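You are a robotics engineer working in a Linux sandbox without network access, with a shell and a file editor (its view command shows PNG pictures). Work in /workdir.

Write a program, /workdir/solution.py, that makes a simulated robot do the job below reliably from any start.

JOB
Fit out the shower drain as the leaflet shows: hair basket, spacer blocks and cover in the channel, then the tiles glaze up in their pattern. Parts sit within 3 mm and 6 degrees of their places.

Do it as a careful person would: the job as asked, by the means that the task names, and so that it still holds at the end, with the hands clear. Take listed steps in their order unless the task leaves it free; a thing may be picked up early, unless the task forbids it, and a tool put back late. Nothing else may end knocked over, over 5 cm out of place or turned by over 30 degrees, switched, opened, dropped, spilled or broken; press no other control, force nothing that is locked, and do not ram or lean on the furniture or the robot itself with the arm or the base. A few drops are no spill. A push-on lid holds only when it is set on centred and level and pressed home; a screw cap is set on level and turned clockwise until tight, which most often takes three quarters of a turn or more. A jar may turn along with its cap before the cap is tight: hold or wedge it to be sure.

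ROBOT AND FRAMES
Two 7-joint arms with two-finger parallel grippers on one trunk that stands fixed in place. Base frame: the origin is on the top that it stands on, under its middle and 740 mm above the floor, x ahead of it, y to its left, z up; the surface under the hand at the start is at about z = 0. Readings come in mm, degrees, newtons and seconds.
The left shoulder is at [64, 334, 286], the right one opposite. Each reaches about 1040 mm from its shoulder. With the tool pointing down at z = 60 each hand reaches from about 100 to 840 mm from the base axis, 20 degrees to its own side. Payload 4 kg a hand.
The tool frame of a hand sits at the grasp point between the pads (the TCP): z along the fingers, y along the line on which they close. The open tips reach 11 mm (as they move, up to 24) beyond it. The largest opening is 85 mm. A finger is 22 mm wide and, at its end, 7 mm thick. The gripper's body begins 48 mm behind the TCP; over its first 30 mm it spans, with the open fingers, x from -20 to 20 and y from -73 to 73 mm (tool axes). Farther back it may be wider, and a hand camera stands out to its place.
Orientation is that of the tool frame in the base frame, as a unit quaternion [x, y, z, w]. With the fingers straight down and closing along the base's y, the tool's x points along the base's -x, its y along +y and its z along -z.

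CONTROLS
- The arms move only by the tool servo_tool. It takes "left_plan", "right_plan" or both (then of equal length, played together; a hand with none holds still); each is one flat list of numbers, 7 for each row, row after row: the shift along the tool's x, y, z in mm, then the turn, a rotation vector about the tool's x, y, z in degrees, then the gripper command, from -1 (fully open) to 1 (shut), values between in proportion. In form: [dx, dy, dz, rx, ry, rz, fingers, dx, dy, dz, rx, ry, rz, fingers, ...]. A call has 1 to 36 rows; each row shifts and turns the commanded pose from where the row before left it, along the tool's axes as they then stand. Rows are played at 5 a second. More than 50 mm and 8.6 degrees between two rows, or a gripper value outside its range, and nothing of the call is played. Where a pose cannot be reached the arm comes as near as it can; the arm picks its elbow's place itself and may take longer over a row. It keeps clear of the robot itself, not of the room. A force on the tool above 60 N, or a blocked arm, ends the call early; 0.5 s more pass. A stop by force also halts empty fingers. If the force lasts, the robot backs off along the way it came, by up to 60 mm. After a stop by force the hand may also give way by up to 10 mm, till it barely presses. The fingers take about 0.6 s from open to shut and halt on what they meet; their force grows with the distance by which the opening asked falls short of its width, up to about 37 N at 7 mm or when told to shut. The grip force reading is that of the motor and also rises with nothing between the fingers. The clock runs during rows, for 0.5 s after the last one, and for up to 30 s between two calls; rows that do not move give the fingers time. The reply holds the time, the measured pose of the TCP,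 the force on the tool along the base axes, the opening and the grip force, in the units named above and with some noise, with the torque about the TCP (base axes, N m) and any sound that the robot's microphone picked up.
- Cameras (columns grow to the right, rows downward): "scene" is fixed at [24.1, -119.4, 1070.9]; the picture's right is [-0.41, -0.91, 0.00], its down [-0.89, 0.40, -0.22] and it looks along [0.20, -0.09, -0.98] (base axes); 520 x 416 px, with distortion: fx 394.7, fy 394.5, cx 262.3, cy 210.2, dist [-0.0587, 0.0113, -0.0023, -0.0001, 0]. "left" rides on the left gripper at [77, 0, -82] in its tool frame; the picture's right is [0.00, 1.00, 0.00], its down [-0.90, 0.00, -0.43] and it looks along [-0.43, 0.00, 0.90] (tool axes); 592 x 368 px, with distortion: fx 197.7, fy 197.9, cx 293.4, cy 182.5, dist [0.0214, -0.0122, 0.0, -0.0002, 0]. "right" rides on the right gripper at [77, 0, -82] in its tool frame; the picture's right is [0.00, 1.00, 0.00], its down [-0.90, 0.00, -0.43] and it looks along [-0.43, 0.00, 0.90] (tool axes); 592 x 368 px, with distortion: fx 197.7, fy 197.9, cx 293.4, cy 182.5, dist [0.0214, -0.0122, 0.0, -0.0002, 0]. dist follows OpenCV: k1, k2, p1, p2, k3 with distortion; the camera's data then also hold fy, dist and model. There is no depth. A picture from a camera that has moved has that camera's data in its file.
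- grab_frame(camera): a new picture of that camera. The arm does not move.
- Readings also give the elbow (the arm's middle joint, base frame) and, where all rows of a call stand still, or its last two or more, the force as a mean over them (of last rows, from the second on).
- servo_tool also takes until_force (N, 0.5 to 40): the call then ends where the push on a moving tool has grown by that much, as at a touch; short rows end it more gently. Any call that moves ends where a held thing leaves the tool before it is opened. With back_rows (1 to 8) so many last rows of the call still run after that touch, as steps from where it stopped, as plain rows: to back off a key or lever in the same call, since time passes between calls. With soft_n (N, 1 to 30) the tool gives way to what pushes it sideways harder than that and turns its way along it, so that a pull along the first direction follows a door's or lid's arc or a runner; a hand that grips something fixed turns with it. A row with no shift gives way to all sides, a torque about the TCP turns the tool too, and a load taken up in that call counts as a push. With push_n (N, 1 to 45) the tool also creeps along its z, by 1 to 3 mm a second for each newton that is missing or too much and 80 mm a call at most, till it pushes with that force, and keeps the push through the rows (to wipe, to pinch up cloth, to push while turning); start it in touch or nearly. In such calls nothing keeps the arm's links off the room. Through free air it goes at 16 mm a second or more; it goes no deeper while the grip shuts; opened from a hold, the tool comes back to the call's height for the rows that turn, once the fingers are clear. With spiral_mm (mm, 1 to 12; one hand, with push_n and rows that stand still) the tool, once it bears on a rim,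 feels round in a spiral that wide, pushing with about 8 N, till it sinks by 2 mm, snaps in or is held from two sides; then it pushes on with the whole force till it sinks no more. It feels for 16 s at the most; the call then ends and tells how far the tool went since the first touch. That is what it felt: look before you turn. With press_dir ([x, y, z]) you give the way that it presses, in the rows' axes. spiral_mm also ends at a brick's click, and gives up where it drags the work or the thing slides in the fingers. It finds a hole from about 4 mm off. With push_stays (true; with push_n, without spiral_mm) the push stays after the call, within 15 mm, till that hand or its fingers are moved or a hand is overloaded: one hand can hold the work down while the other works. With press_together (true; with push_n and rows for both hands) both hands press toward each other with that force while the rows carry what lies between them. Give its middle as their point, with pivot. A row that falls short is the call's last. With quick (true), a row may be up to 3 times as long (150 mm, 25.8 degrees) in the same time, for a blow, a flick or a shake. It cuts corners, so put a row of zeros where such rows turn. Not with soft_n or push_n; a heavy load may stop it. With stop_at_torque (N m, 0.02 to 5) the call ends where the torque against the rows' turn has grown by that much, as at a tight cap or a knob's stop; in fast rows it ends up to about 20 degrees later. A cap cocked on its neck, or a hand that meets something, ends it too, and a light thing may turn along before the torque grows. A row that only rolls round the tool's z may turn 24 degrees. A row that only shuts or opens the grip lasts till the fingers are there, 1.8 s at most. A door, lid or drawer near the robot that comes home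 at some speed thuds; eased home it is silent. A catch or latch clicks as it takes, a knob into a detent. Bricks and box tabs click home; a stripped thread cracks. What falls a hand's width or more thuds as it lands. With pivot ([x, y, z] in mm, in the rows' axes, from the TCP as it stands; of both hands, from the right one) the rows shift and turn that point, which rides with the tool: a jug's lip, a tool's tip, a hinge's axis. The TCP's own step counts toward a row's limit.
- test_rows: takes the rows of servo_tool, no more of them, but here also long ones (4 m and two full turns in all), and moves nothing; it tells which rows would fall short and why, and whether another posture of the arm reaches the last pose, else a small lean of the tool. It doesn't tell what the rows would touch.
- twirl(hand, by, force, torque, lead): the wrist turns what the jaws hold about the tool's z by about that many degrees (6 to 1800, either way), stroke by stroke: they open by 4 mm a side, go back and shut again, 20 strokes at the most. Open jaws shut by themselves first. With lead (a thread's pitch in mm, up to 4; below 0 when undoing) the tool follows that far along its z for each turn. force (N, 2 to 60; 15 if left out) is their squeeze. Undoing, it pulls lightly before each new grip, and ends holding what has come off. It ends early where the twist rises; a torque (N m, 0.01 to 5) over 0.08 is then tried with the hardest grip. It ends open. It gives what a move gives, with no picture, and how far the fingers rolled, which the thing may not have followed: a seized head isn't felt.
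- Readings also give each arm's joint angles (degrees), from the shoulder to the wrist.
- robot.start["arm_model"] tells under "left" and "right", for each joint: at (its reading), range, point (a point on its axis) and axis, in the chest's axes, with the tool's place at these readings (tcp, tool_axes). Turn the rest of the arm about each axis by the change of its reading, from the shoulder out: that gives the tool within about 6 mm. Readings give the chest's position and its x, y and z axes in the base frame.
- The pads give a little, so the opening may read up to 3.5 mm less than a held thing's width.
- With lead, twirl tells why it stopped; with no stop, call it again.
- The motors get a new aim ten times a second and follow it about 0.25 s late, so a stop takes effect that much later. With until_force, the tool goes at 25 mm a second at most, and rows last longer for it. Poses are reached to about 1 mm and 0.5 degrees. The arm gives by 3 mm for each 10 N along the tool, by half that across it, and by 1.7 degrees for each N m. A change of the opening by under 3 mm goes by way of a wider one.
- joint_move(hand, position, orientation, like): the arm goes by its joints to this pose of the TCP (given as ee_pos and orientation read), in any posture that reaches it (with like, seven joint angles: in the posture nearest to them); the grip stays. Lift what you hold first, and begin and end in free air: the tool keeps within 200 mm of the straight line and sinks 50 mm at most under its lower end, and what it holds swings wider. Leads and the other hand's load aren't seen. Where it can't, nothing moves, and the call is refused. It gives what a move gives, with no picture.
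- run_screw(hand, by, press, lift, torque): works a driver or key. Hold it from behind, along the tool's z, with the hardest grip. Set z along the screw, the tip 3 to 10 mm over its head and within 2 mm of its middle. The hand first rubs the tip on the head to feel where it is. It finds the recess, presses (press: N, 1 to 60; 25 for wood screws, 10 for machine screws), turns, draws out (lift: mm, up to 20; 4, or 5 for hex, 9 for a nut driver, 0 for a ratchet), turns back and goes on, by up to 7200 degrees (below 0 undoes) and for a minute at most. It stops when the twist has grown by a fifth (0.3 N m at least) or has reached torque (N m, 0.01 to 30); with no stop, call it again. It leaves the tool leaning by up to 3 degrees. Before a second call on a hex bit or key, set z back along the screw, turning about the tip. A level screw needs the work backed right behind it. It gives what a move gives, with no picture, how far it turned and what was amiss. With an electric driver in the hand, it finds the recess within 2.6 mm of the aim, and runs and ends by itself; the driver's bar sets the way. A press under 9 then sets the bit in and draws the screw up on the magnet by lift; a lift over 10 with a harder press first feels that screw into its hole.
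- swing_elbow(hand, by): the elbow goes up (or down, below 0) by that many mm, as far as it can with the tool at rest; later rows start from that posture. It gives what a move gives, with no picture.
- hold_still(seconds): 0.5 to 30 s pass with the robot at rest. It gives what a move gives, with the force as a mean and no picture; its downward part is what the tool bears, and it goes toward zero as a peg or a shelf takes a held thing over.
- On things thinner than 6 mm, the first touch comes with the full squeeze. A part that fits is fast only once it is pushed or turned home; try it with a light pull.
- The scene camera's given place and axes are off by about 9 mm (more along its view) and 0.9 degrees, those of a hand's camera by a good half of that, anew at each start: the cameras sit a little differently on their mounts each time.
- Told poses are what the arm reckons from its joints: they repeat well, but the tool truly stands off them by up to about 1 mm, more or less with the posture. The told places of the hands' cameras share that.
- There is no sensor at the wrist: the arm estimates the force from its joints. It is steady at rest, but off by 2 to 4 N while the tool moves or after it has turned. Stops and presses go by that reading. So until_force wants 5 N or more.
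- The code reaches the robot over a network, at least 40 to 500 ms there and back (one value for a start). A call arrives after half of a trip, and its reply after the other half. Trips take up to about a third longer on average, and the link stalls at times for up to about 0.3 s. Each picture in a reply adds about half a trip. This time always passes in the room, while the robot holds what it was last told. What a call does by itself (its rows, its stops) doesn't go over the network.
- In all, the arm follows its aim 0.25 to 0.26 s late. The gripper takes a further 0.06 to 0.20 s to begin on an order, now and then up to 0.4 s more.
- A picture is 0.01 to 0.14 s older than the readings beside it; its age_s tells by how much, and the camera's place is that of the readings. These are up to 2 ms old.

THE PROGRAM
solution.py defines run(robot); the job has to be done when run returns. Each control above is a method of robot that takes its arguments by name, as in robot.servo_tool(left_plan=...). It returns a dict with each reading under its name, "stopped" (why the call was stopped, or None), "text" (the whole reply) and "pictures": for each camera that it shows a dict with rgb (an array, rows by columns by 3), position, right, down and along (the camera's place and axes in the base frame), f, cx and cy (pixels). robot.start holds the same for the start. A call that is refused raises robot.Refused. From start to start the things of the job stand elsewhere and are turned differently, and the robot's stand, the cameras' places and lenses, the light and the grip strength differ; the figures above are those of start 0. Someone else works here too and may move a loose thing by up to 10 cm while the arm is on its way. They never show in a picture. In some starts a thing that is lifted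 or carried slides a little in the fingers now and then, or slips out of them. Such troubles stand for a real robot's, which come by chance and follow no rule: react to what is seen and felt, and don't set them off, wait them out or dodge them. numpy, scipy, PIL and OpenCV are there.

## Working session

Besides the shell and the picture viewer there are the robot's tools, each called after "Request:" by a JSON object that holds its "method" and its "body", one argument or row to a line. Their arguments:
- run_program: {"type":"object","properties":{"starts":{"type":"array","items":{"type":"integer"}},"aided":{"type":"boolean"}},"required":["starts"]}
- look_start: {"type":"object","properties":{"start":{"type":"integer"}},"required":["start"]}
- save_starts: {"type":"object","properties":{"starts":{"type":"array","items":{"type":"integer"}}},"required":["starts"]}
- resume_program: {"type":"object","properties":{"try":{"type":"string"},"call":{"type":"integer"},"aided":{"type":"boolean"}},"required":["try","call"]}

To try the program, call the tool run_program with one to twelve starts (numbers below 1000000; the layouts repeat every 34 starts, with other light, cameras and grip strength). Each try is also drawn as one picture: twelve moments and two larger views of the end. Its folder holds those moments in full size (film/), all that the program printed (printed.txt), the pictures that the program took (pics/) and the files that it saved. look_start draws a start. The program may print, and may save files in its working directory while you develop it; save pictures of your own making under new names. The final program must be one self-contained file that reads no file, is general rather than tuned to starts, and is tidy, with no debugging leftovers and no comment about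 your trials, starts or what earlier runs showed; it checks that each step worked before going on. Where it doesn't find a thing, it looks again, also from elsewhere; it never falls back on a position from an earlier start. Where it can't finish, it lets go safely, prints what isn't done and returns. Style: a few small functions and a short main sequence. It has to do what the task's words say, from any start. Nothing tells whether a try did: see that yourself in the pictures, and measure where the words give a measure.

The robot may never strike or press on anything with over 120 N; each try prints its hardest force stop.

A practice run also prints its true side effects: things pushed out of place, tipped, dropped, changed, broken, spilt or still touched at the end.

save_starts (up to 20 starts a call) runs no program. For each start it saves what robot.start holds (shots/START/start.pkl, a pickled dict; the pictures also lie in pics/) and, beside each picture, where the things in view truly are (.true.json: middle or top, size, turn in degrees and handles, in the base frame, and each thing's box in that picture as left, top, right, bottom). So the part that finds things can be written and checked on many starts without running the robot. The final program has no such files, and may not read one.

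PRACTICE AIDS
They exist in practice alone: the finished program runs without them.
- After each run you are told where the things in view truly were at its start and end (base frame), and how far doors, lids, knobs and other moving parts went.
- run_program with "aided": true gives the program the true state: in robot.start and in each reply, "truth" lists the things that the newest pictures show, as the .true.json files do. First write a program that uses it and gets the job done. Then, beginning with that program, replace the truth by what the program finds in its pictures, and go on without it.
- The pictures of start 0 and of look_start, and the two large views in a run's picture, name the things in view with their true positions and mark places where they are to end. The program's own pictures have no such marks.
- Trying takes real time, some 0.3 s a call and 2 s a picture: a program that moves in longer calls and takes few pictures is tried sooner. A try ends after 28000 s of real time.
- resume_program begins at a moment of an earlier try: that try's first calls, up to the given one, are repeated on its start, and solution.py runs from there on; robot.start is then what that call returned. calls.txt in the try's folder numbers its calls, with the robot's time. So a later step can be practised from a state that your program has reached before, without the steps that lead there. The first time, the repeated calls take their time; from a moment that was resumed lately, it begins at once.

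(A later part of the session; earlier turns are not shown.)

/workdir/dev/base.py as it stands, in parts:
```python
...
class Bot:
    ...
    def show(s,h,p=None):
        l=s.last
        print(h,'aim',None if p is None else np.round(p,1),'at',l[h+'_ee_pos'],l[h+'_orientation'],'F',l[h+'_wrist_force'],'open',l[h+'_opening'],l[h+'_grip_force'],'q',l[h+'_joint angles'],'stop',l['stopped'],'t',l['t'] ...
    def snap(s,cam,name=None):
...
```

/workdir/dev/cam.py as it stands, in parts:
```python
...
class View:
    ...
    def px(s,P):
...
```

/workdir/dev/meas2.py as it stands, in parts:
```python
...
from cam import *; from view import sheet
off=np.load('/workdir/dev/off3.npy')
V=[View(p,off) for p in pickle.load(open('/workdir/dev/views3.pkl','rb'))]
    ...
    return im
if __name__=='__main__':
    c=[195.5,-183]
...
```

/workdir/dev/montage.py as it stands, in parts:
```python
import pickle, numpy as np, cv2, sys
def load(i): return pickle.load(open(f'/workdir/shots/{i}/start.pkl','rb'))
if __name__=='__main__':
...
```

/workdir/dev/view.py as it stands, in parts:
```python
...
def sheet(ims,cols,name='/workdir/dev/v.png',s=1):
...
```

View /workdir/dev/v.png

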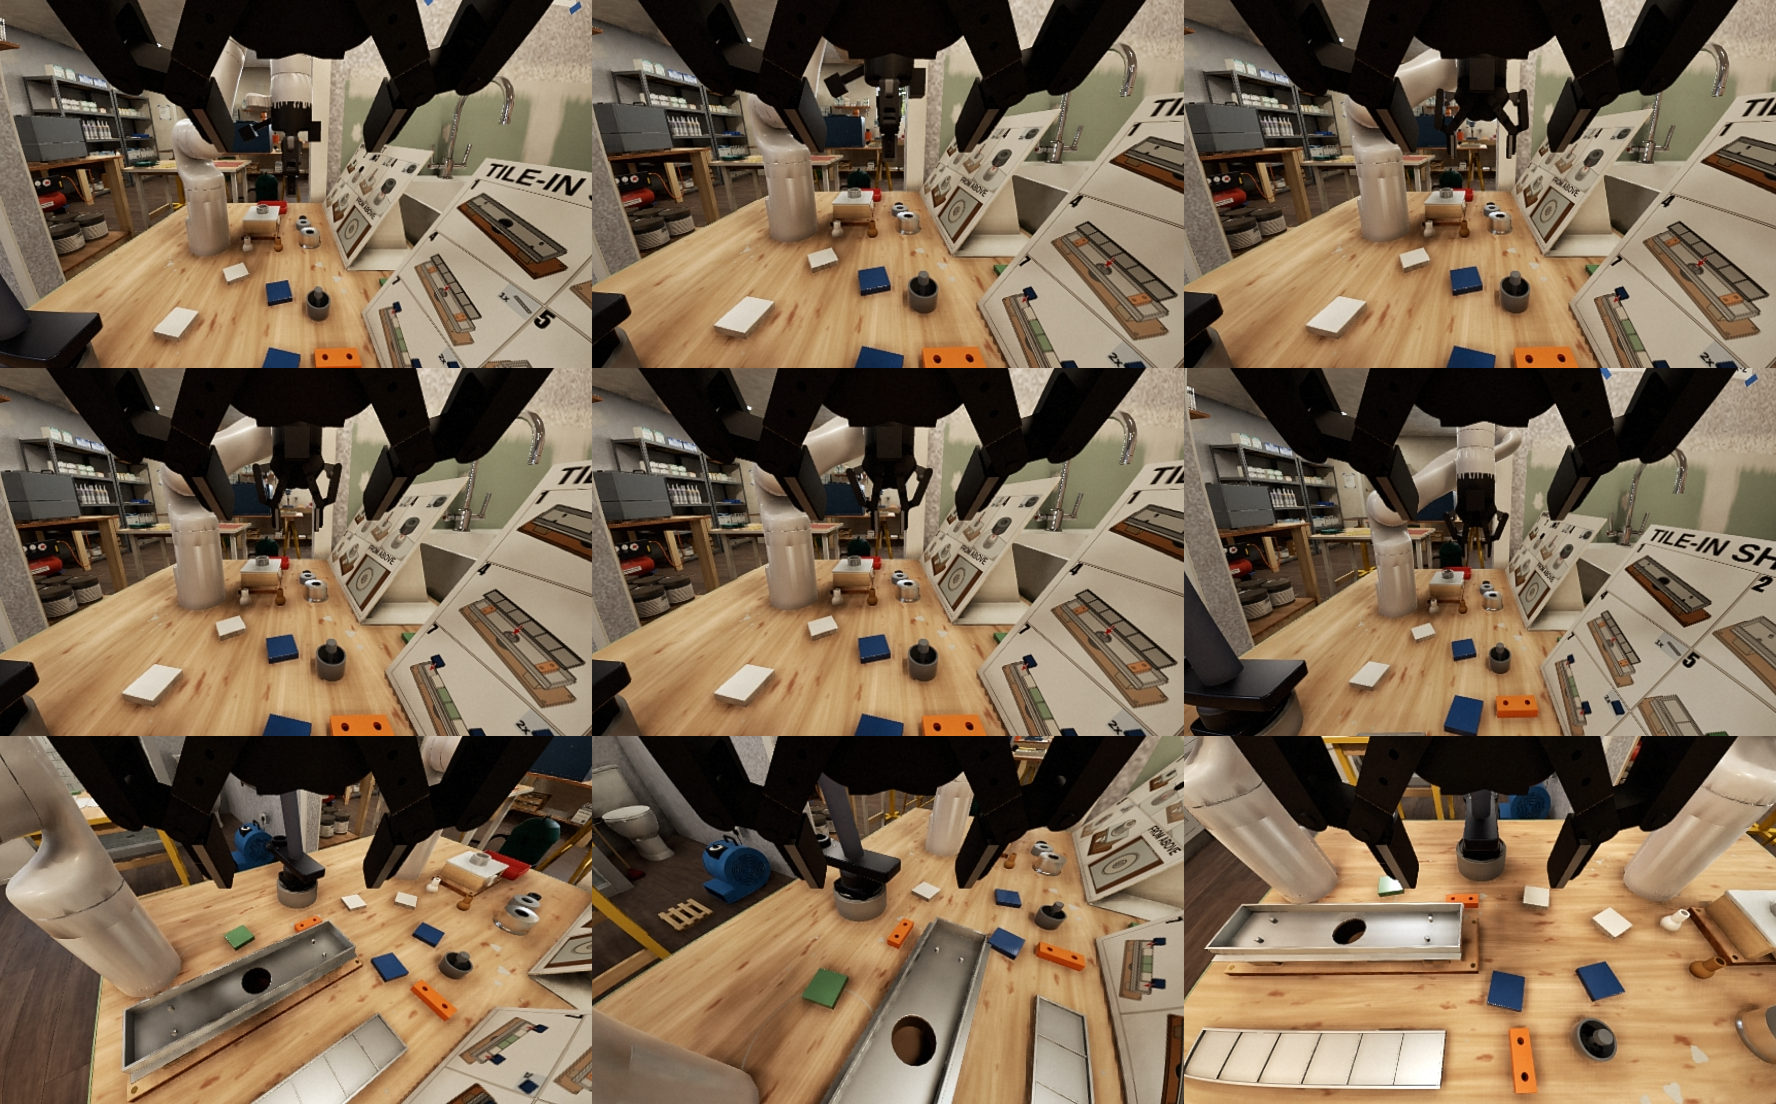

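View /workdir/dev/v2.png

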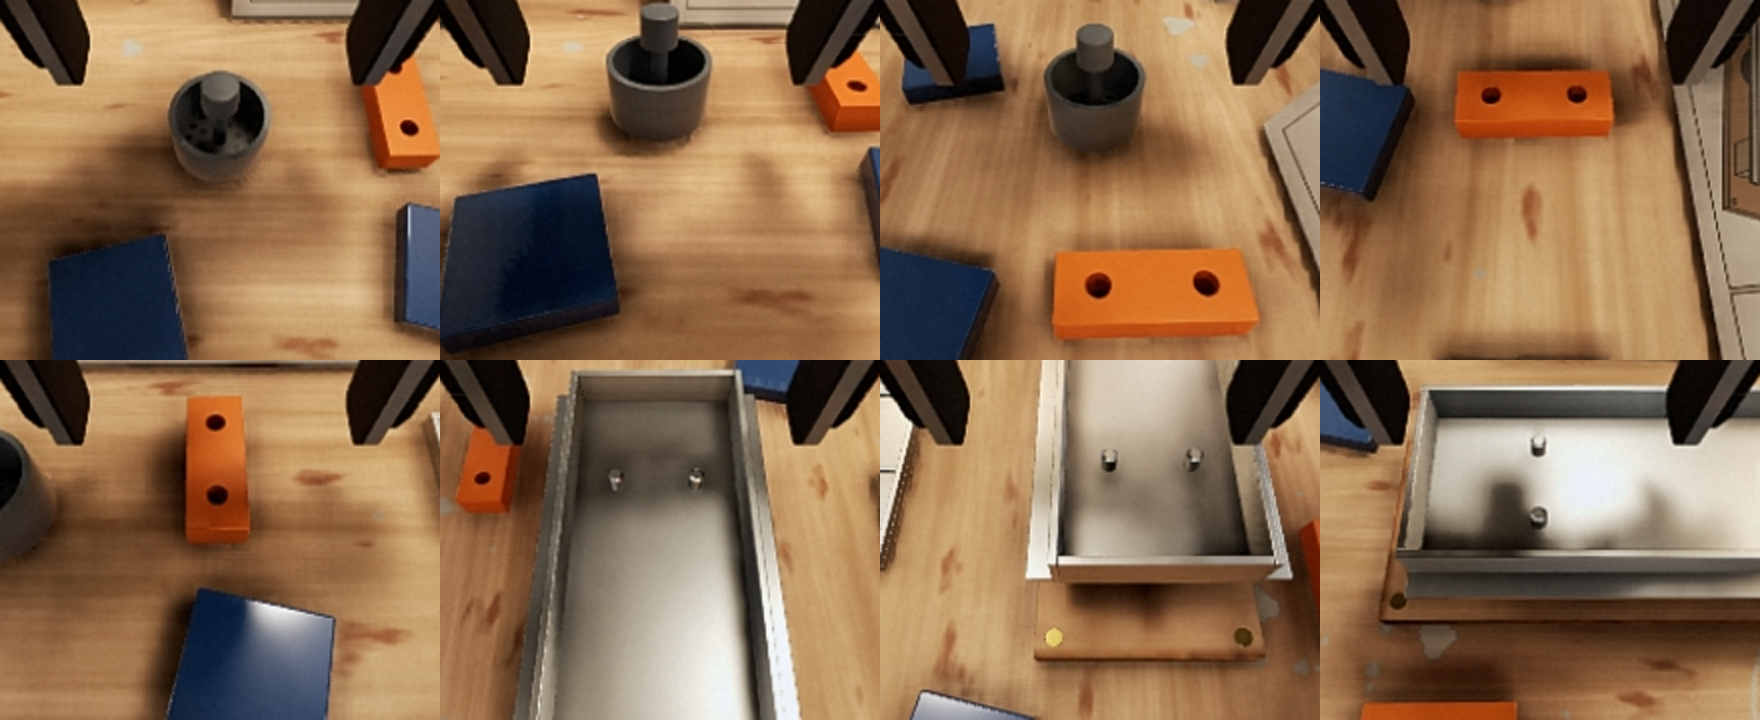

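```bash
cd /workdir; cat > dev/meas3.py <<'E'
import sys; sys.path.insert(0,'/workdir/dev')
from cam import *; from view import sheet
off=np.load('/workdir/dev/off3.npy')
L=pickle.load(open('/workdir/runs/006_start3/log.pkl','rb'))
V=[View(l[2],off) for l in L]
def plane(v,o,a,b,ra,rb,res,grid,gam=0.6):
    A,B=np.meshgrid(np.arange(ra[0],ra[1],res),np.arange(rb[1],rb[0],-res))
    uv=v.px(np.array(o,float)+A[...,None]*np.array(a)+B[...,None]*np.array(b)).astype(np.float32)
    im=cv2.remap((255*(v.rgb/255.)**gam).astype(np.uint8),uv[...,0],uv[...,1],cv2.INTER_CUBIC)
    for t in range(-600,600,grid):
        if ra[0]<t<ra[1]: c=int((t-ra[0])/res); im[::5,c]=(0,255,0); cv2.putText(im,str(t),(c,10),0,.33,(255,255,0))
        if rb[0]<t<rb[1]: r=int((rb[1]-t)/res); im[r,::5]=(0,255,0); cv2.putText(im,str(t),(0,r),0,.33,(255,255,0))
    return im
X,Y,Z=np.eye(3)
if __name__=='__main__':
    g=[plane(V[k],[280,230,200],X,Z,(-130,130),(-40,220),.6,20) for k in (0,2,3)]
    g+=[plane(V[7],[0,0,0],X,Z,(-130,130),(-20,240),.6,20)]
    c=np.array([325,124,0])
    for k in (10,11):
        d=c-V[k].p; d[2]=0; d/=np.linalg.norm(d)
        g+=[plane(V[k],c,np.cross(d,Z),Z,(-32,32),(-8,56),.15,5)]
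    g+=[plane(V[12],[341,43,14],X,Y,(-32,32),(-32,32),.15,5),plane(V[15],[195.5,-71.7,46],X,Z,(-32,32),(-20,44),.15,5)]
    sheet(g,4)
    import json
    S=[]
    for i in (3,24,9,0,6,11,15,22):
        s=pickle.load(open(f'/workdir/shots/{i}/start.pkl','rb')); S.append(plane(View(s['pictures']['scene']),[0,0,110],X,Y,(-130,130),(-100,100),.6,20))
    sheet(S[:4],4,'/workdir/dev/v2.png')
    a=cv2.imread('/workdir/dev/v.png'); b=cv2.imread('/workdir/dev/v2.png'); cv2.imwrite('/workdir/dev/v.png',np.vstack([a,b]))
E
python3 dev/meas3.py
```

```text
(no output)
```

View /workdir/dev/v.png

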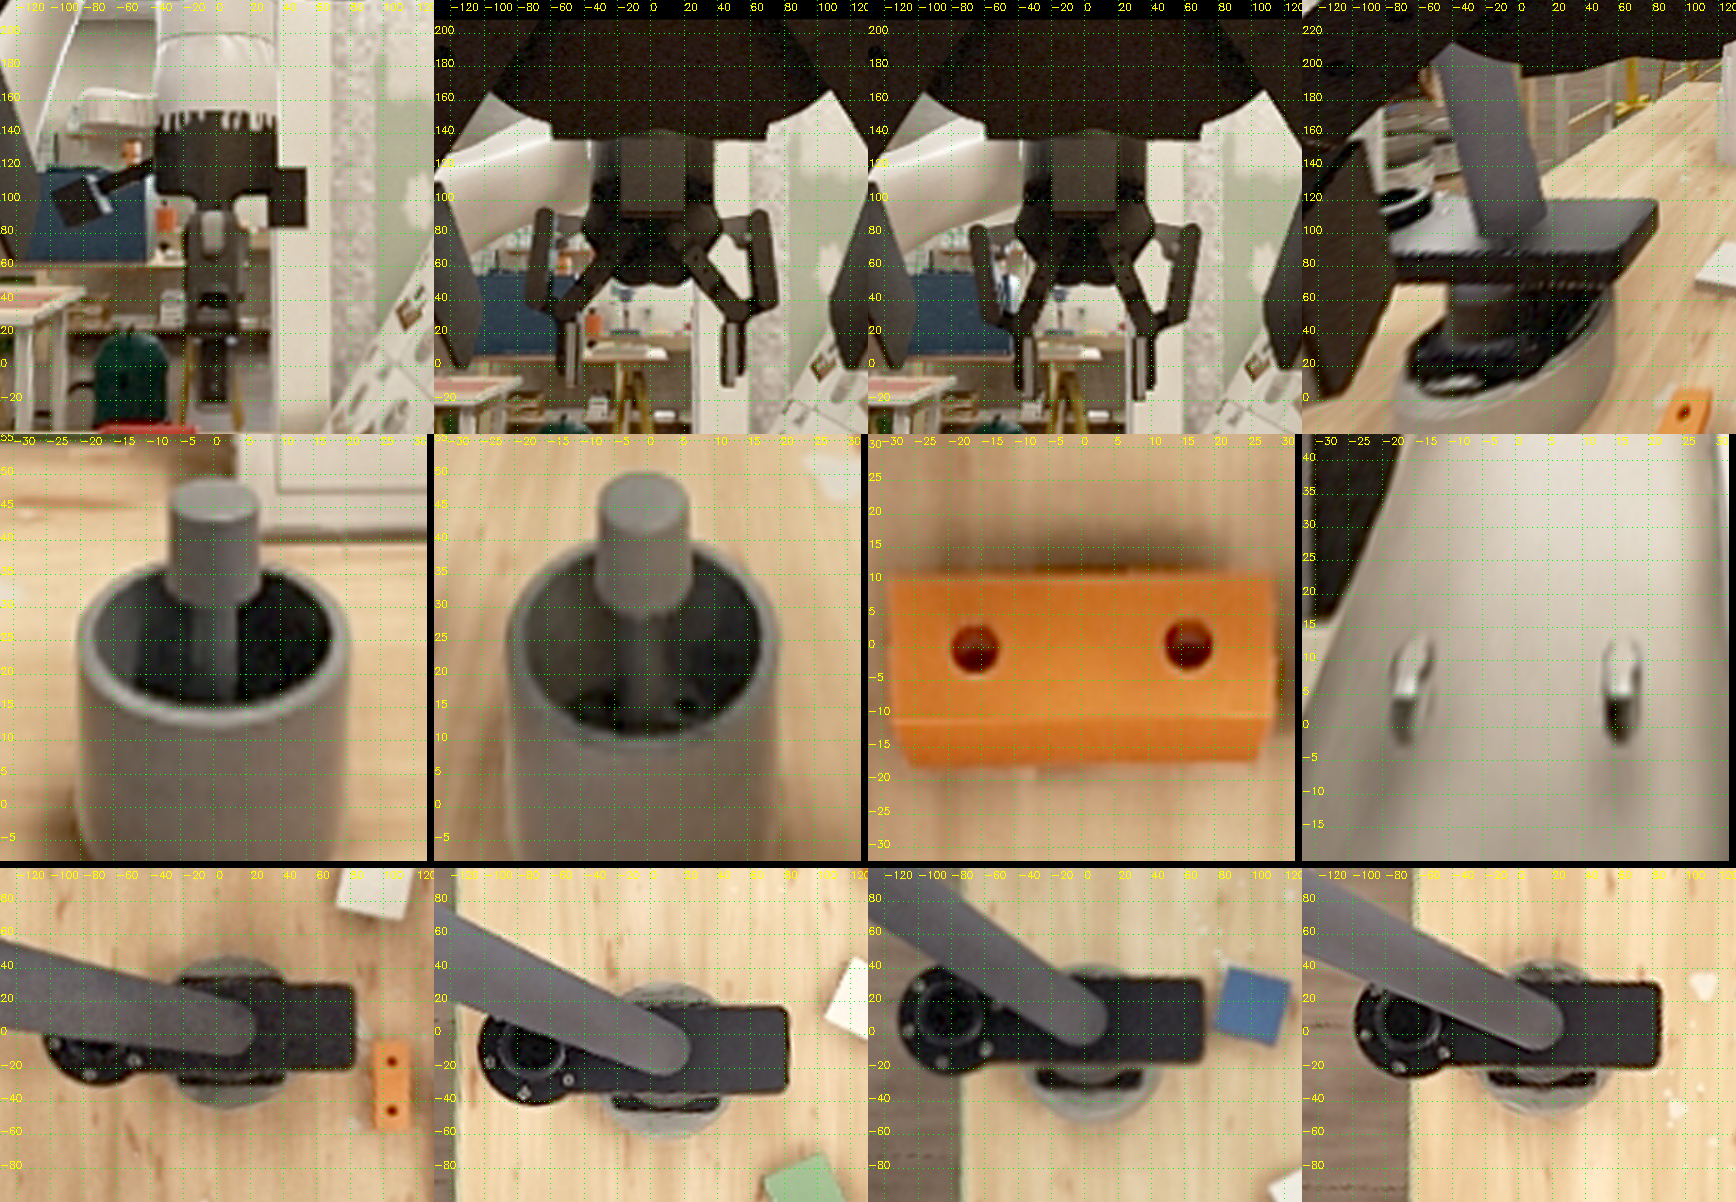

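```bash
cd /workdir
mkdir -p dev/src; cat > dev/src/a_geom.py <<'E'
"""Fit out a tile-in shower drain: hair basket, spacer blocks, cover, then the tiles.

Lengths are in mm and angles in degrees; a pose is a 4 x 4 matrix in the base frame.
"""
from dataclasses import dataclass, field

import cv2
import numpy as np
from scipy.optimize import least_squares
from scipy.spatial.transform import Rotation


class Trouble(Exception):
    """A step did not work out."""


# ---------------------------------------------------------------- poses and solids

def shift(x=0.0, y=0.0, z=0.0):
    offset = np.stack(np.broadcast_arrays(x, y, z), -1)
    pose = np.tile(np.eye(4), offset.shape[:-1] + (1, 1))
    pose[..., :3, 3] = offset
    return pose


def turn(axis, angle):
    angle = np.radians(angle)
    i, j = {'x': (1, 2), 'y': (2, 0), 'z': (0, 1)}[axis]
    pose = np.tile(np.eye(4), np.shape(angle) + (1, 1))
    pose[..., i, i] = pose[..., j, j] = np.cos(angle)
    pose[..., j, i], pose[..., i, j] = np.sin(angle), -np.sin(angle)
    return pose


def flat(x, y, z=0.0, yaw=0.0):
    return shift(x, y, z) @ turn('z', yaw)


def pointing_down(yaw=0.0, tilt=0.0):
    """Tool axes; the camera is on the side opposite to yaw, and a tilt lowers it."""
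    return turn('z', yaw) @ turn('y', 180.0 - np.asarray(tilt))


def from_steps(steps):
    """Poses from shifts and rotation vectors."""
    steps = np.asarray(steps, float)
    pose = shift(steps[..., 0], steps[..., 1], steps[..., 2])
    pose[..., :3, :3] = Rotation.from_rotvec(steps[..., 3:].copy(), degrees=True).as_matrix()
    return pose


def to_steps(pose):
    return np.r_[pose[:3, 3], Rotation.from_matrix(pose[:3, :3]).as_rotvec(degrees=True)]


def inv(pose):
    return np.linalg.inv(pose)


def apply(pose, points):
    return np.asarray(points) @ np.swapaxes(pose[..., :3, :3], -1, -2) + pose[..., None, :3, 3]


def yaw_of(pose):
    return np.degrees(np.arctan2(pose[..., 1, 0], pose[..., 0, 0]))


def apart(a, b):
    """Distance between two poses as seen from above."""
    return np.linalg.norm(a[..., :2, 3] - b[..., :2, 3], axis=-1)


@dataclass
class Solid:
    """A box, grown all round by a radius."""
    pose: np.ndarray
    half: tuple
    radius: float = 0.0

    def distance(self, points):
        over = np.abs((points - self.pose[:3, 3]) @ self.pose[:3, :3]) - self.half
        outside = np.sqrt((np.maximum(over, 0) ** 2).sum(-1))
        return outside + np.minimum(over.max(-1), 0) - self.radius


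def rod(a, b, radius):
    a, b = np.asarray(a, float), np.asarray(b, float)
    pose = shift(*(a + b) / 2)
    pose[:3, :3] = Rotation.align_vectors(b - a, [0, 0, 1])[0].as_matrix()
    return Solid(pose, (0, 0, np.linalg.norm(b - a) / 2), radius)


E
cat > dev/src/b_arm.py <<'E'
# ---------------------------------------------------------------- the arms

SIDE = {'left': 1, 'right': -1}
BASE_X, BASE_Y, SHOULDER_Z = 60.0, 330.0, 285.7
UPPER_ARM, FOREARM, WRIST = 420.8, 314.4, 309.6
SHOULDER_OFFSET, ELBOW_OFFSET = 11.8, 12.8
JOINT_LOW = np.array([-175, -126, -175, 2, -175, -117, -175])
JOINT_HIGH = np.array([175, 126, 175, 145, 175, 117, 175])
WIDE_OPEN = 85.0
POST = [rod((0, 0, 0), (0, 0, 40), 44), Solid(shift(-12, 0, 92), (93, 27, 13)),
        rod((-72, 0, 90), (-72, 0, 100), 36), rod((0, 0, 100), (-240, 0, 1000), 21)]


def other(hand):
    return 'left' if hand == 'right' else 'right'


def tip_reach(opening):
    """How far the finger tips stand out beyond the TCP."""
    return float(np.interp(opening, [0, 21, 43, 56, 70, 85], [24, 24, 22, 20, 16.4, 11]))


def forward(hand, q):
    """Shoulder, elbow and wrist points and the tool's pose for joint angles."""
    s, q = SIDE[hand], np.moveaxis(np.asarray(q, float), -1, 0)
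    shoulder = (shift(BASE_X, s * BASE_Y, SHOULDER_Z) @ turn('z', -s * q[0])
                @ shift(y=s * SHOULDER_OFFSET))
    elbow = (shoulder @ turn('y', q[1]) @ turn('z', s * q[2])
             @ shift(0, s * ELBOW_OFFSET, UPPER_ARM))
    wrist = elbow @ turn('y', q[3]) @ shift(z=FOREARM)
    tool = (wrist @ turn('z', s * q[4]) @ turn('y', q[5]) @ turn('z', s * q[6] + 180)
            @ shift(z=WRIST))
    return shoulder[..., :3, 3], elbow[..., :3, 3], wrist[..., :3, 3], tool


def inverse(hand, tool):
    """Elbow-up joint angles for tool poses, and the degrees left to the nearest joint limit."""
    s = SIDE[hand]
    wrist = (tool @ shift(z=-WRIST))[..., :3, 3] - (BASE_X, s * BASE_Y, SHOULDER_Z)
    x, y, z = np.moveaxis(wrist, -1, 0)
    aside = s * (SHOULDER_OFFSET + ELBOW_OFFSET)
    out = np.sqrt(np.maximum(x * x + y * y - aside ** 2, 1))
    heading = np.degrees(np.arctan2(y, x) - np.arctan2(aside, out))
    cosine = (out * out + z * z - UPPER_ARM ** 2 - FOREARM ** 2) / (2 * UPPER_ARM * FOREARM)
    bend = np.arccos(np.clip(cosine, -1, 1))
    lean = np.degrees(np.arctan2(out, z) - np.arctan2(FOREARM * np.sin(bend),
                                                      UPPER_ARM + FOREARM * np.cos(bend)))
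    bend = np.degrees(bend)
    rest = turn('y', -lean - bend) @ turn('z', -heading) @ tool @ turn('z', 180)
    sign = np.where(rest[..., 0, 2] < 0, -1, 1)
    roll = np.degrees(np.arctan2(sign * rest[..., 1, 2], sign * rest[..., 0, 2]))
    pitch = sign * np.degrees(np.arccos(np.clip(rest[..., 2, 2], -1, 1)))
    spin = np.degrees(np.arctan2(sign * rest[..., 2, 1], -sign * rest[..., 2, 0]))
    q = np.stack([-s * heading, lean, 0 * lean, bend, s * roll, pitch, s * spin], -1)
    room = np.minimum(q - JOINT_LOW, JOINT_HIGH - q).min(-1)
    return q, np.minimum(room, bend - 15)


def hand_balls(opening):
    """Balls (x, y, z, radius) in the tool frame that fill the fingers, gripper and camera."""
    gap, tip = opening / 2, tip_reach(opening)
    finger = [(x, gap + 3.5, tip - z, 3.5) for x in (-7.5, 0, 7.5) for z in (3.5, 10)]
    finger += [(x, gap + 6, tip - z, 6.5) for x in (-5, 5) for z in (19, 30)]
    finger += [(x, y, z, r) for x in (-6, 6) for y, z, r in (
        (gap + 18, tip - 50, 14), (gap / 2 + 37, (tip - 130) / 2, 14), (54, -80, 15))]
    finger += [(0, 18, -68, 22), (82, 7, -100, 22), (45, 20, -205, 34)]
    body = [(0, 0, -112, 42), (-40, 0, -100, 20), (55, 0, -118, 14)]
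    body += [(0, 0, z, 44) for z in (-155, -200, -250)]
    return np.array(finger + [(x, -y, z, r) for x, y, z, r in finger] + body, float)


def arm_solids(hand, q):
    """Base column, upper arm, forearm, wrist and gripper of an arm."""
    shoulder, elbow, wrist, tool = forward(hand, q)
    body, camera = apply(tool, [(0, 0, -20), (80, 0, -100)])
    return [rod((BASE_X, SIDE[hand] * BASE_Y, 0), (BASE_X, SIDE[hand] * BASE_Y, 260), 47),
            rod(shoulder, elbow, 56), rod(elbow, wrist, 50), rod(wrist, body, 70),
            rod(body, camera, 35)]


def clearance(hand, q, balls, solids):
    """Least distance from an arm and its hand's balls to the solids and to its own base."""
    shoulder, elbow, wrist, tool = forward(hand, q)
    at_hand = apply(tool, balls[:, :3])
    links = [a + t * (b - a) for a, b in ((shoulder, elbow), (elbow, wrist))
             for t in (0.25, 0.5, 0.75, 1)]
    points = np.concatenate([at_hand, np.stack(links, -2)], -2)
    radii = np.r_[balls[:, 3], [50] * len(links)]
    column = arm_solids(hand, np.zeros(7))[0]
    gaps = [(column.distance(at_hand) - balls[:, 3]).min(-1) - 10]
    gaps += [(solid.distance(points) - radii).min(-1) for solid in solids]
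    return np.min(gaps, 0)


class Arm:
    """Commands and readings of one arm; `shared` holds the robot's latest reply."""

    def __init__(self, robot, hand, shared):
        self.robot, self.hand, self.shared = robot, hand, shared
        self.aim, self.asked = self.tool, WIDE_OPEN
        self.mount = np.zeros(6)

    def reading(self, name):
        return np.array(self.shared[f'{self.hand}_{name}'], float)

    @property
    def tool(self):
        pose = shift(*self.reading('ee_pos'))
        pose[:3, :3] = Rotation.from_quat(self.reading('orientation')).as_matrix()
        return pose

    @property
    def joints(self):
        return self.reading('joint angles')

    @property
    def opening(self):
        return float(self.reading('opening'))

    def call(self, control, aim, **arguments):
        """Run a control; tell whether the tool came to the aim."""
        self.shared.update(control(**arguments))
        miss = to_steps(inv(aim) @ self.tool)
        arrived = (not self.shared['stopped'] and np.linalg.norm(miss[:3]) < 3
                   and np.linalg.norm(miss[3:]) < 2)
        self.aim = aim if arrived else self.tool
        return arrived

    def rows(self, goal, pace):
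        whole = to_steps(inv(self.aim) @ goal)
        count = int(min(34, 1 + max(np.linalg.norm(whole[:3]) / pace,
                                    np.linalg.norm(whole[3:]) / 5)))
        way = from_steps(np.linspace(0, 1, count + 1)[:, None] * whole)
        fingers = 1 - 2 * self.asked / WIDE_OPEN
        return [float(value) for step in inv(way[:-1]) @ way[1:]
                for value in (*to_steps(step), fingers)]

    def slide(self, goal, pace=20.0, **guard):
        """Move the tool in a straight line, by `pace` a row."""
        plan = {f'{self.hand}_plan': self.rows(goal, pace)}
        return self.call(self.robot.servo_tool, goal, **plan, **guard)

    def can_slide(self, goal):
        reply = self.robot.test_rows(**{f'{self.hand}_plan': self.rows(goal, 10.0)})
        return 'fall short' not in reply['text']

    def fingers(self, opening):
        self.asked = float(np.clip(opening, 0, WIDE_OPEN))
        plan = {f'{self.hand}_plan': self.rows(self.aim, 1.0) * 3}
        self.call(self.robot.servo_tool, self.aim, **plan)

    def swing(self, q):
        """Move by the joints to a posture."""
        goal = forward(self.hand, q)[3]
        quaternion = Rotation.from_matrix(goal[:3, :3]).as_quat()
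        try:
            return self.call(self.robot.joint_move, goal, hand=self.hand, like=q.tolist(),
                             position=goal[:3, 3].tolist(), orientation=quaternion.tolist())
        except self.robot.Refused:
            return False


E
cat > dev/tkin.py <<'E'
import pickle,sys
exec(open('/workdir/dev/src/a_geom.py').read()+open('/workdir/dev/src/b_arm.py').read())
for i in (0,3,10,14):
    s=pickle.load(open(f'/workdir/shots/{i}/start.pkl','rb'))
    for h in SIDE:
        a=Arm(None,h,s); f=forward(h,a.joints)
        q,room=inverse(h,a.tool)
        print(h,np.round(to_steps(inv(a.tool)@f[3]),1),np.round(f[1]-s[h+'_elbow']),np.round(q),np.round(room),np.round(to_steps(inv(a.tool)@forward(h,q)[3]),2))
T=shift(300,-100,200)@pointing_down(np.arange(0,360,45),-25)
q,room=inverse('right',T); print(np.abs(forward('right',q)[3]-T).max(), clearance('right',q,hand_balls(85),POST))
E
python3 dev/tkin.py
```

```text
left [-16.   20.4  -0.   -0.1   0.1   0. ] [12. 15. -0.] [ 43.  30.   0.  55.   0.  95. 137.] 22.0 [ 0. -0.  0. -0.  0. -0.]
right [ 16.6 -19.   -5.5  -0.   -0.1   0. ] [-12. -14.   4.] [ -30.   25.    0.   79.    0.   77. -150.] 25.0 [-0. -0. -0.  0. -0. -0.]
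left [-10.7  21.   12.    0.    0.    0. ] [ 7. 15. -9.] [  -2.    4.    0.   91.   -0.   85. -178.] -3.0 [ 0.  0. -0.  0.  0. -0.]
right [-18.3 -18.1   1.2  -0.1   0.1   0. ] [ 14. -13.  -0.] [ 48.  20.   0.  86.   0.  74. 132.] 43.0 [ 0. -0. -0.  0.  0. -0.]
left [-17.5  19.4  -1.8  -0.   -0.   -0. ] [12. 15.  1.] [ 47.  36.   0.  45.  -0. 100. 133.] 17.0 [-0.  0.  0. -0.  0. -0.]
right [ 13.6 -21.8  -1.4   0.   -0.    0. ] [-10. -16.   0.] [ -25.    6.    0.   92.   -0.   82. -155.] 20.0 [ 0.  0.  0. -0.  0. -0.]
left [-14.7  21.    4.9  -0.    0.1  -0. ] [11. 15. -3.] [ 33.  19.   0.  84.   0.  77. 147.] 28.0 [-0. -0.  0.  0. -0.  0.]
right [-14.1 -15.6  15.5  -0.   -0.1   0.1] [ 10. -12. -12.] [ 10.  14.   0.  93.  -0.  73. 170.] 5.0 [-0.  0.  0. -0. -0. -0.]
1.7053025658242404e-13 [226.22313849 203.38305638 195.92115634 200.8692216  195.16478569
 174.98442027 194.61201936 201.4431182 ]
```

```bash
cd /workdir; sed -i 's/SHOULDER_OFFSET, ELBOW_OFFSET = 11.8, 12.8/SHOULDER_OFFSET, ELBOW_OFFSET = 11.8, -12.8/' dev/src/b_arm.py; python3 dev/tkin.py
```

```text
left [-0.1  0.4  0.8 -0.1  0.1  0. ] [-4. -5. -1.] [ 40.  30.   0.  55.   0.  96. 140.] 21.0 [-0.  0.  0.  0. -0. -0.]
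right [ 0.  -0.3 -0.1 -0.  -0.1  0. ] [ 4.  5. -1.] [ -33.   25.    0.   79.    0.   77. -147.] 28.0 [ 0.  0. -0.  0. -0.  0.]
left [-0.   1.   0.1  0.   0.   0. ] [-3. -5.  3.] [  -7.    4.    0.   91.   -0.   85. -174.] 1.0 [ 0.  0.  0. -0. -0. -0.]
right [-0.2  0.   0.8 -0.1  0.1  0. ] [-4.  5.  0.] [ 45.  20.   0.  86.   0.  74. 135.] 40.0 [-0.  0.  0. -0. -0. -0.]
left [-0.5  0.3 -0.1 -0.  -0.  -0. ] [-5. -4. -1.] [ 44.  36.   0.  44.  -0. 100. 136.] 17.0 [-0. -0.  0.  0. -0. -0.]
right [-0.4 -0.4  0.1  0.  -0.   0. ] [ 4.  6. -1.] [ -29.    6.    0.   92.   -0.   82. -151.] 24.0 [ 0.  0. -0.  0. -0. -0.]
left [ 0.2  0.5  1.  -0.   0.1 -0. ] [-4. -5.  1.] [ 30.  20.   0.  84.   0.  77. 150.] 25.0 [ 0.  0.  0.  0.  0. -0.]
right [-0.8 -0.4 -0.2 -0.  -0.1  0.1] [-3.  4.  4.] [  6.  14.   0.  93.  -0.  73. 174.] 1.0 [-0.  0.  0. -0. -0. -0.]
1.7053025658242404e-13 [226.22313849 203.38305638 195.92115634 200.8692216  195.16478569
 174.98442027 194.61201936 201.4431182 ]
```

```bash
cd /workdir; cat > dev/src/c_route.py <<'E'
def sweep(a, b):
    """Postures along the joints' straight way, close enough to test for collisions."""
    count = 2 + int((np.abs(b - a) * (10, 10, 6, 9, 5, 6, 2.5)).max() / 12)
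    return np.linspace(a, b, count)


def detours(hand, q):
    """The posture itself and others with the tool raised, drawn in or stretched out."""
    tool = forward(hand, q)[3]
    out = tool[:2, 3] - (BASE_X, SIDE[hand] * BASE_Y)
    rise, reach = np.reshape(np.meshgrid([0, 40, 100, 180, 260], [0, -70, 70, -150, 150]), (2, -1))
    x, y = np.outer(out / np.linalg.norm(out), reach)
    postures, room = inverse(hand, shift(x, y, rise) @ tool)
    postures[0], room[0] = q, 90
    return [(r + 1.2 * abs(d), p) for r, d, p, left in zip(rise, reach, postures, room) if left > 1]


def route(hand, start, goal, balls, solids):
    """Postures that lead to the goal clear of the solids, or None."""
    needed = min(15, clearance(hand, np.array([start, goal]), balls, solids).min() - 2)

    def clear(a, b):
        return clearance(hand, sweep(a, b), balls, solids).min() >= needed

    if clear(start, goal):
        return [goal]
    leaving = [(cost, q) for cost, q in detours(hand, start) if clear(start, q)]
    arriving = [(cost, q) for cost, q in detours(hand, goal) if clear(q, goal)]
    pairs = sorted(((c + d, a, b) for c, a in leaving for d, b in arriving), key=lambda p: p[0])
    return next(([a, b, goal] for _, a, b in pairs if clear(a, b)), None)


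def follow(arm, postures):
    """Go through the postures in swings short enough to stay near their chords."""
    for goal in postures:
        start = arm.joints
        if np.abs(goal - start).max() < 1:
            continue
        count = 1 + int(abs(goal[0] + goal[2] - start[0] - start[2]) / 60)
        if not all(arm.swing(q) for q in np.linspace(start, goal, count + 1)[1:]):
            return False
    return True


E
cat > dev/tail_survey.py <<'E'
import pickle
SURVEY = {'right': [(360, -100, 0, 0), (400, -430, -40, -10), (230, -560, -110, 0), (320, -300, -90, -10), (170, -130, -130, 0), (170, -520, 120, -10), (330, -250, 120, 0)],
          'left': [(380, 200, 10, 0), (330, 30, 90, -10), (170, 130, 150, 0), (300, 150, -110, -10)]}
PARK = {'right': shift(200, -620, 380) @ pointing_down(90), 'left': shift(340, 300, 400) @ pointing_down(90)}
def run(robot):
    shared=dict(robot.start); arms={h:Arm(robot,h,shared) for h in SIDE}; log=[]
    def go(h,T):
        solids=POST+arm_solids(other(h),arms[other(h)].joints)+[Solid(shift(300,0,0),(900,900,280))]
        q,room=inverse(h,T); w=route(h,arms[h].joints,q,hand_balls(85),solids)
        ok=w is not None and follow(arms[h],w)
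        print(h,np.round(T[:3,3]),np.round(room),None if w is None else len(w),ok,shared['t'],np.round(arms[h].joints))
    for a in arms.values():
        if a.tool[2,3]<340: a.slide(shift(z=340-a.tool[2,3])@a.tool,40)
    go('left',PARK['left'])
    for h in ('right','left'):
        for x,y,yaw,tilt in SURVEY[h]:
            go(h,shift(x,y,330)@pointing_down(yaw,tilt))
            r=robot.grab_frame(camera=h)
            log.append((h,r['pictures'][h],{k:v for k,v in shared.items() if k not in('pictures','truth')},r.get('truth')))
        go(h,PARK[h])
    pickle.dump(log,open('log.pkl','wb'))
E
cat dev/src/[abc]_*.py dev/tail_survey.py > solution.py
```

```text
(no output)
```

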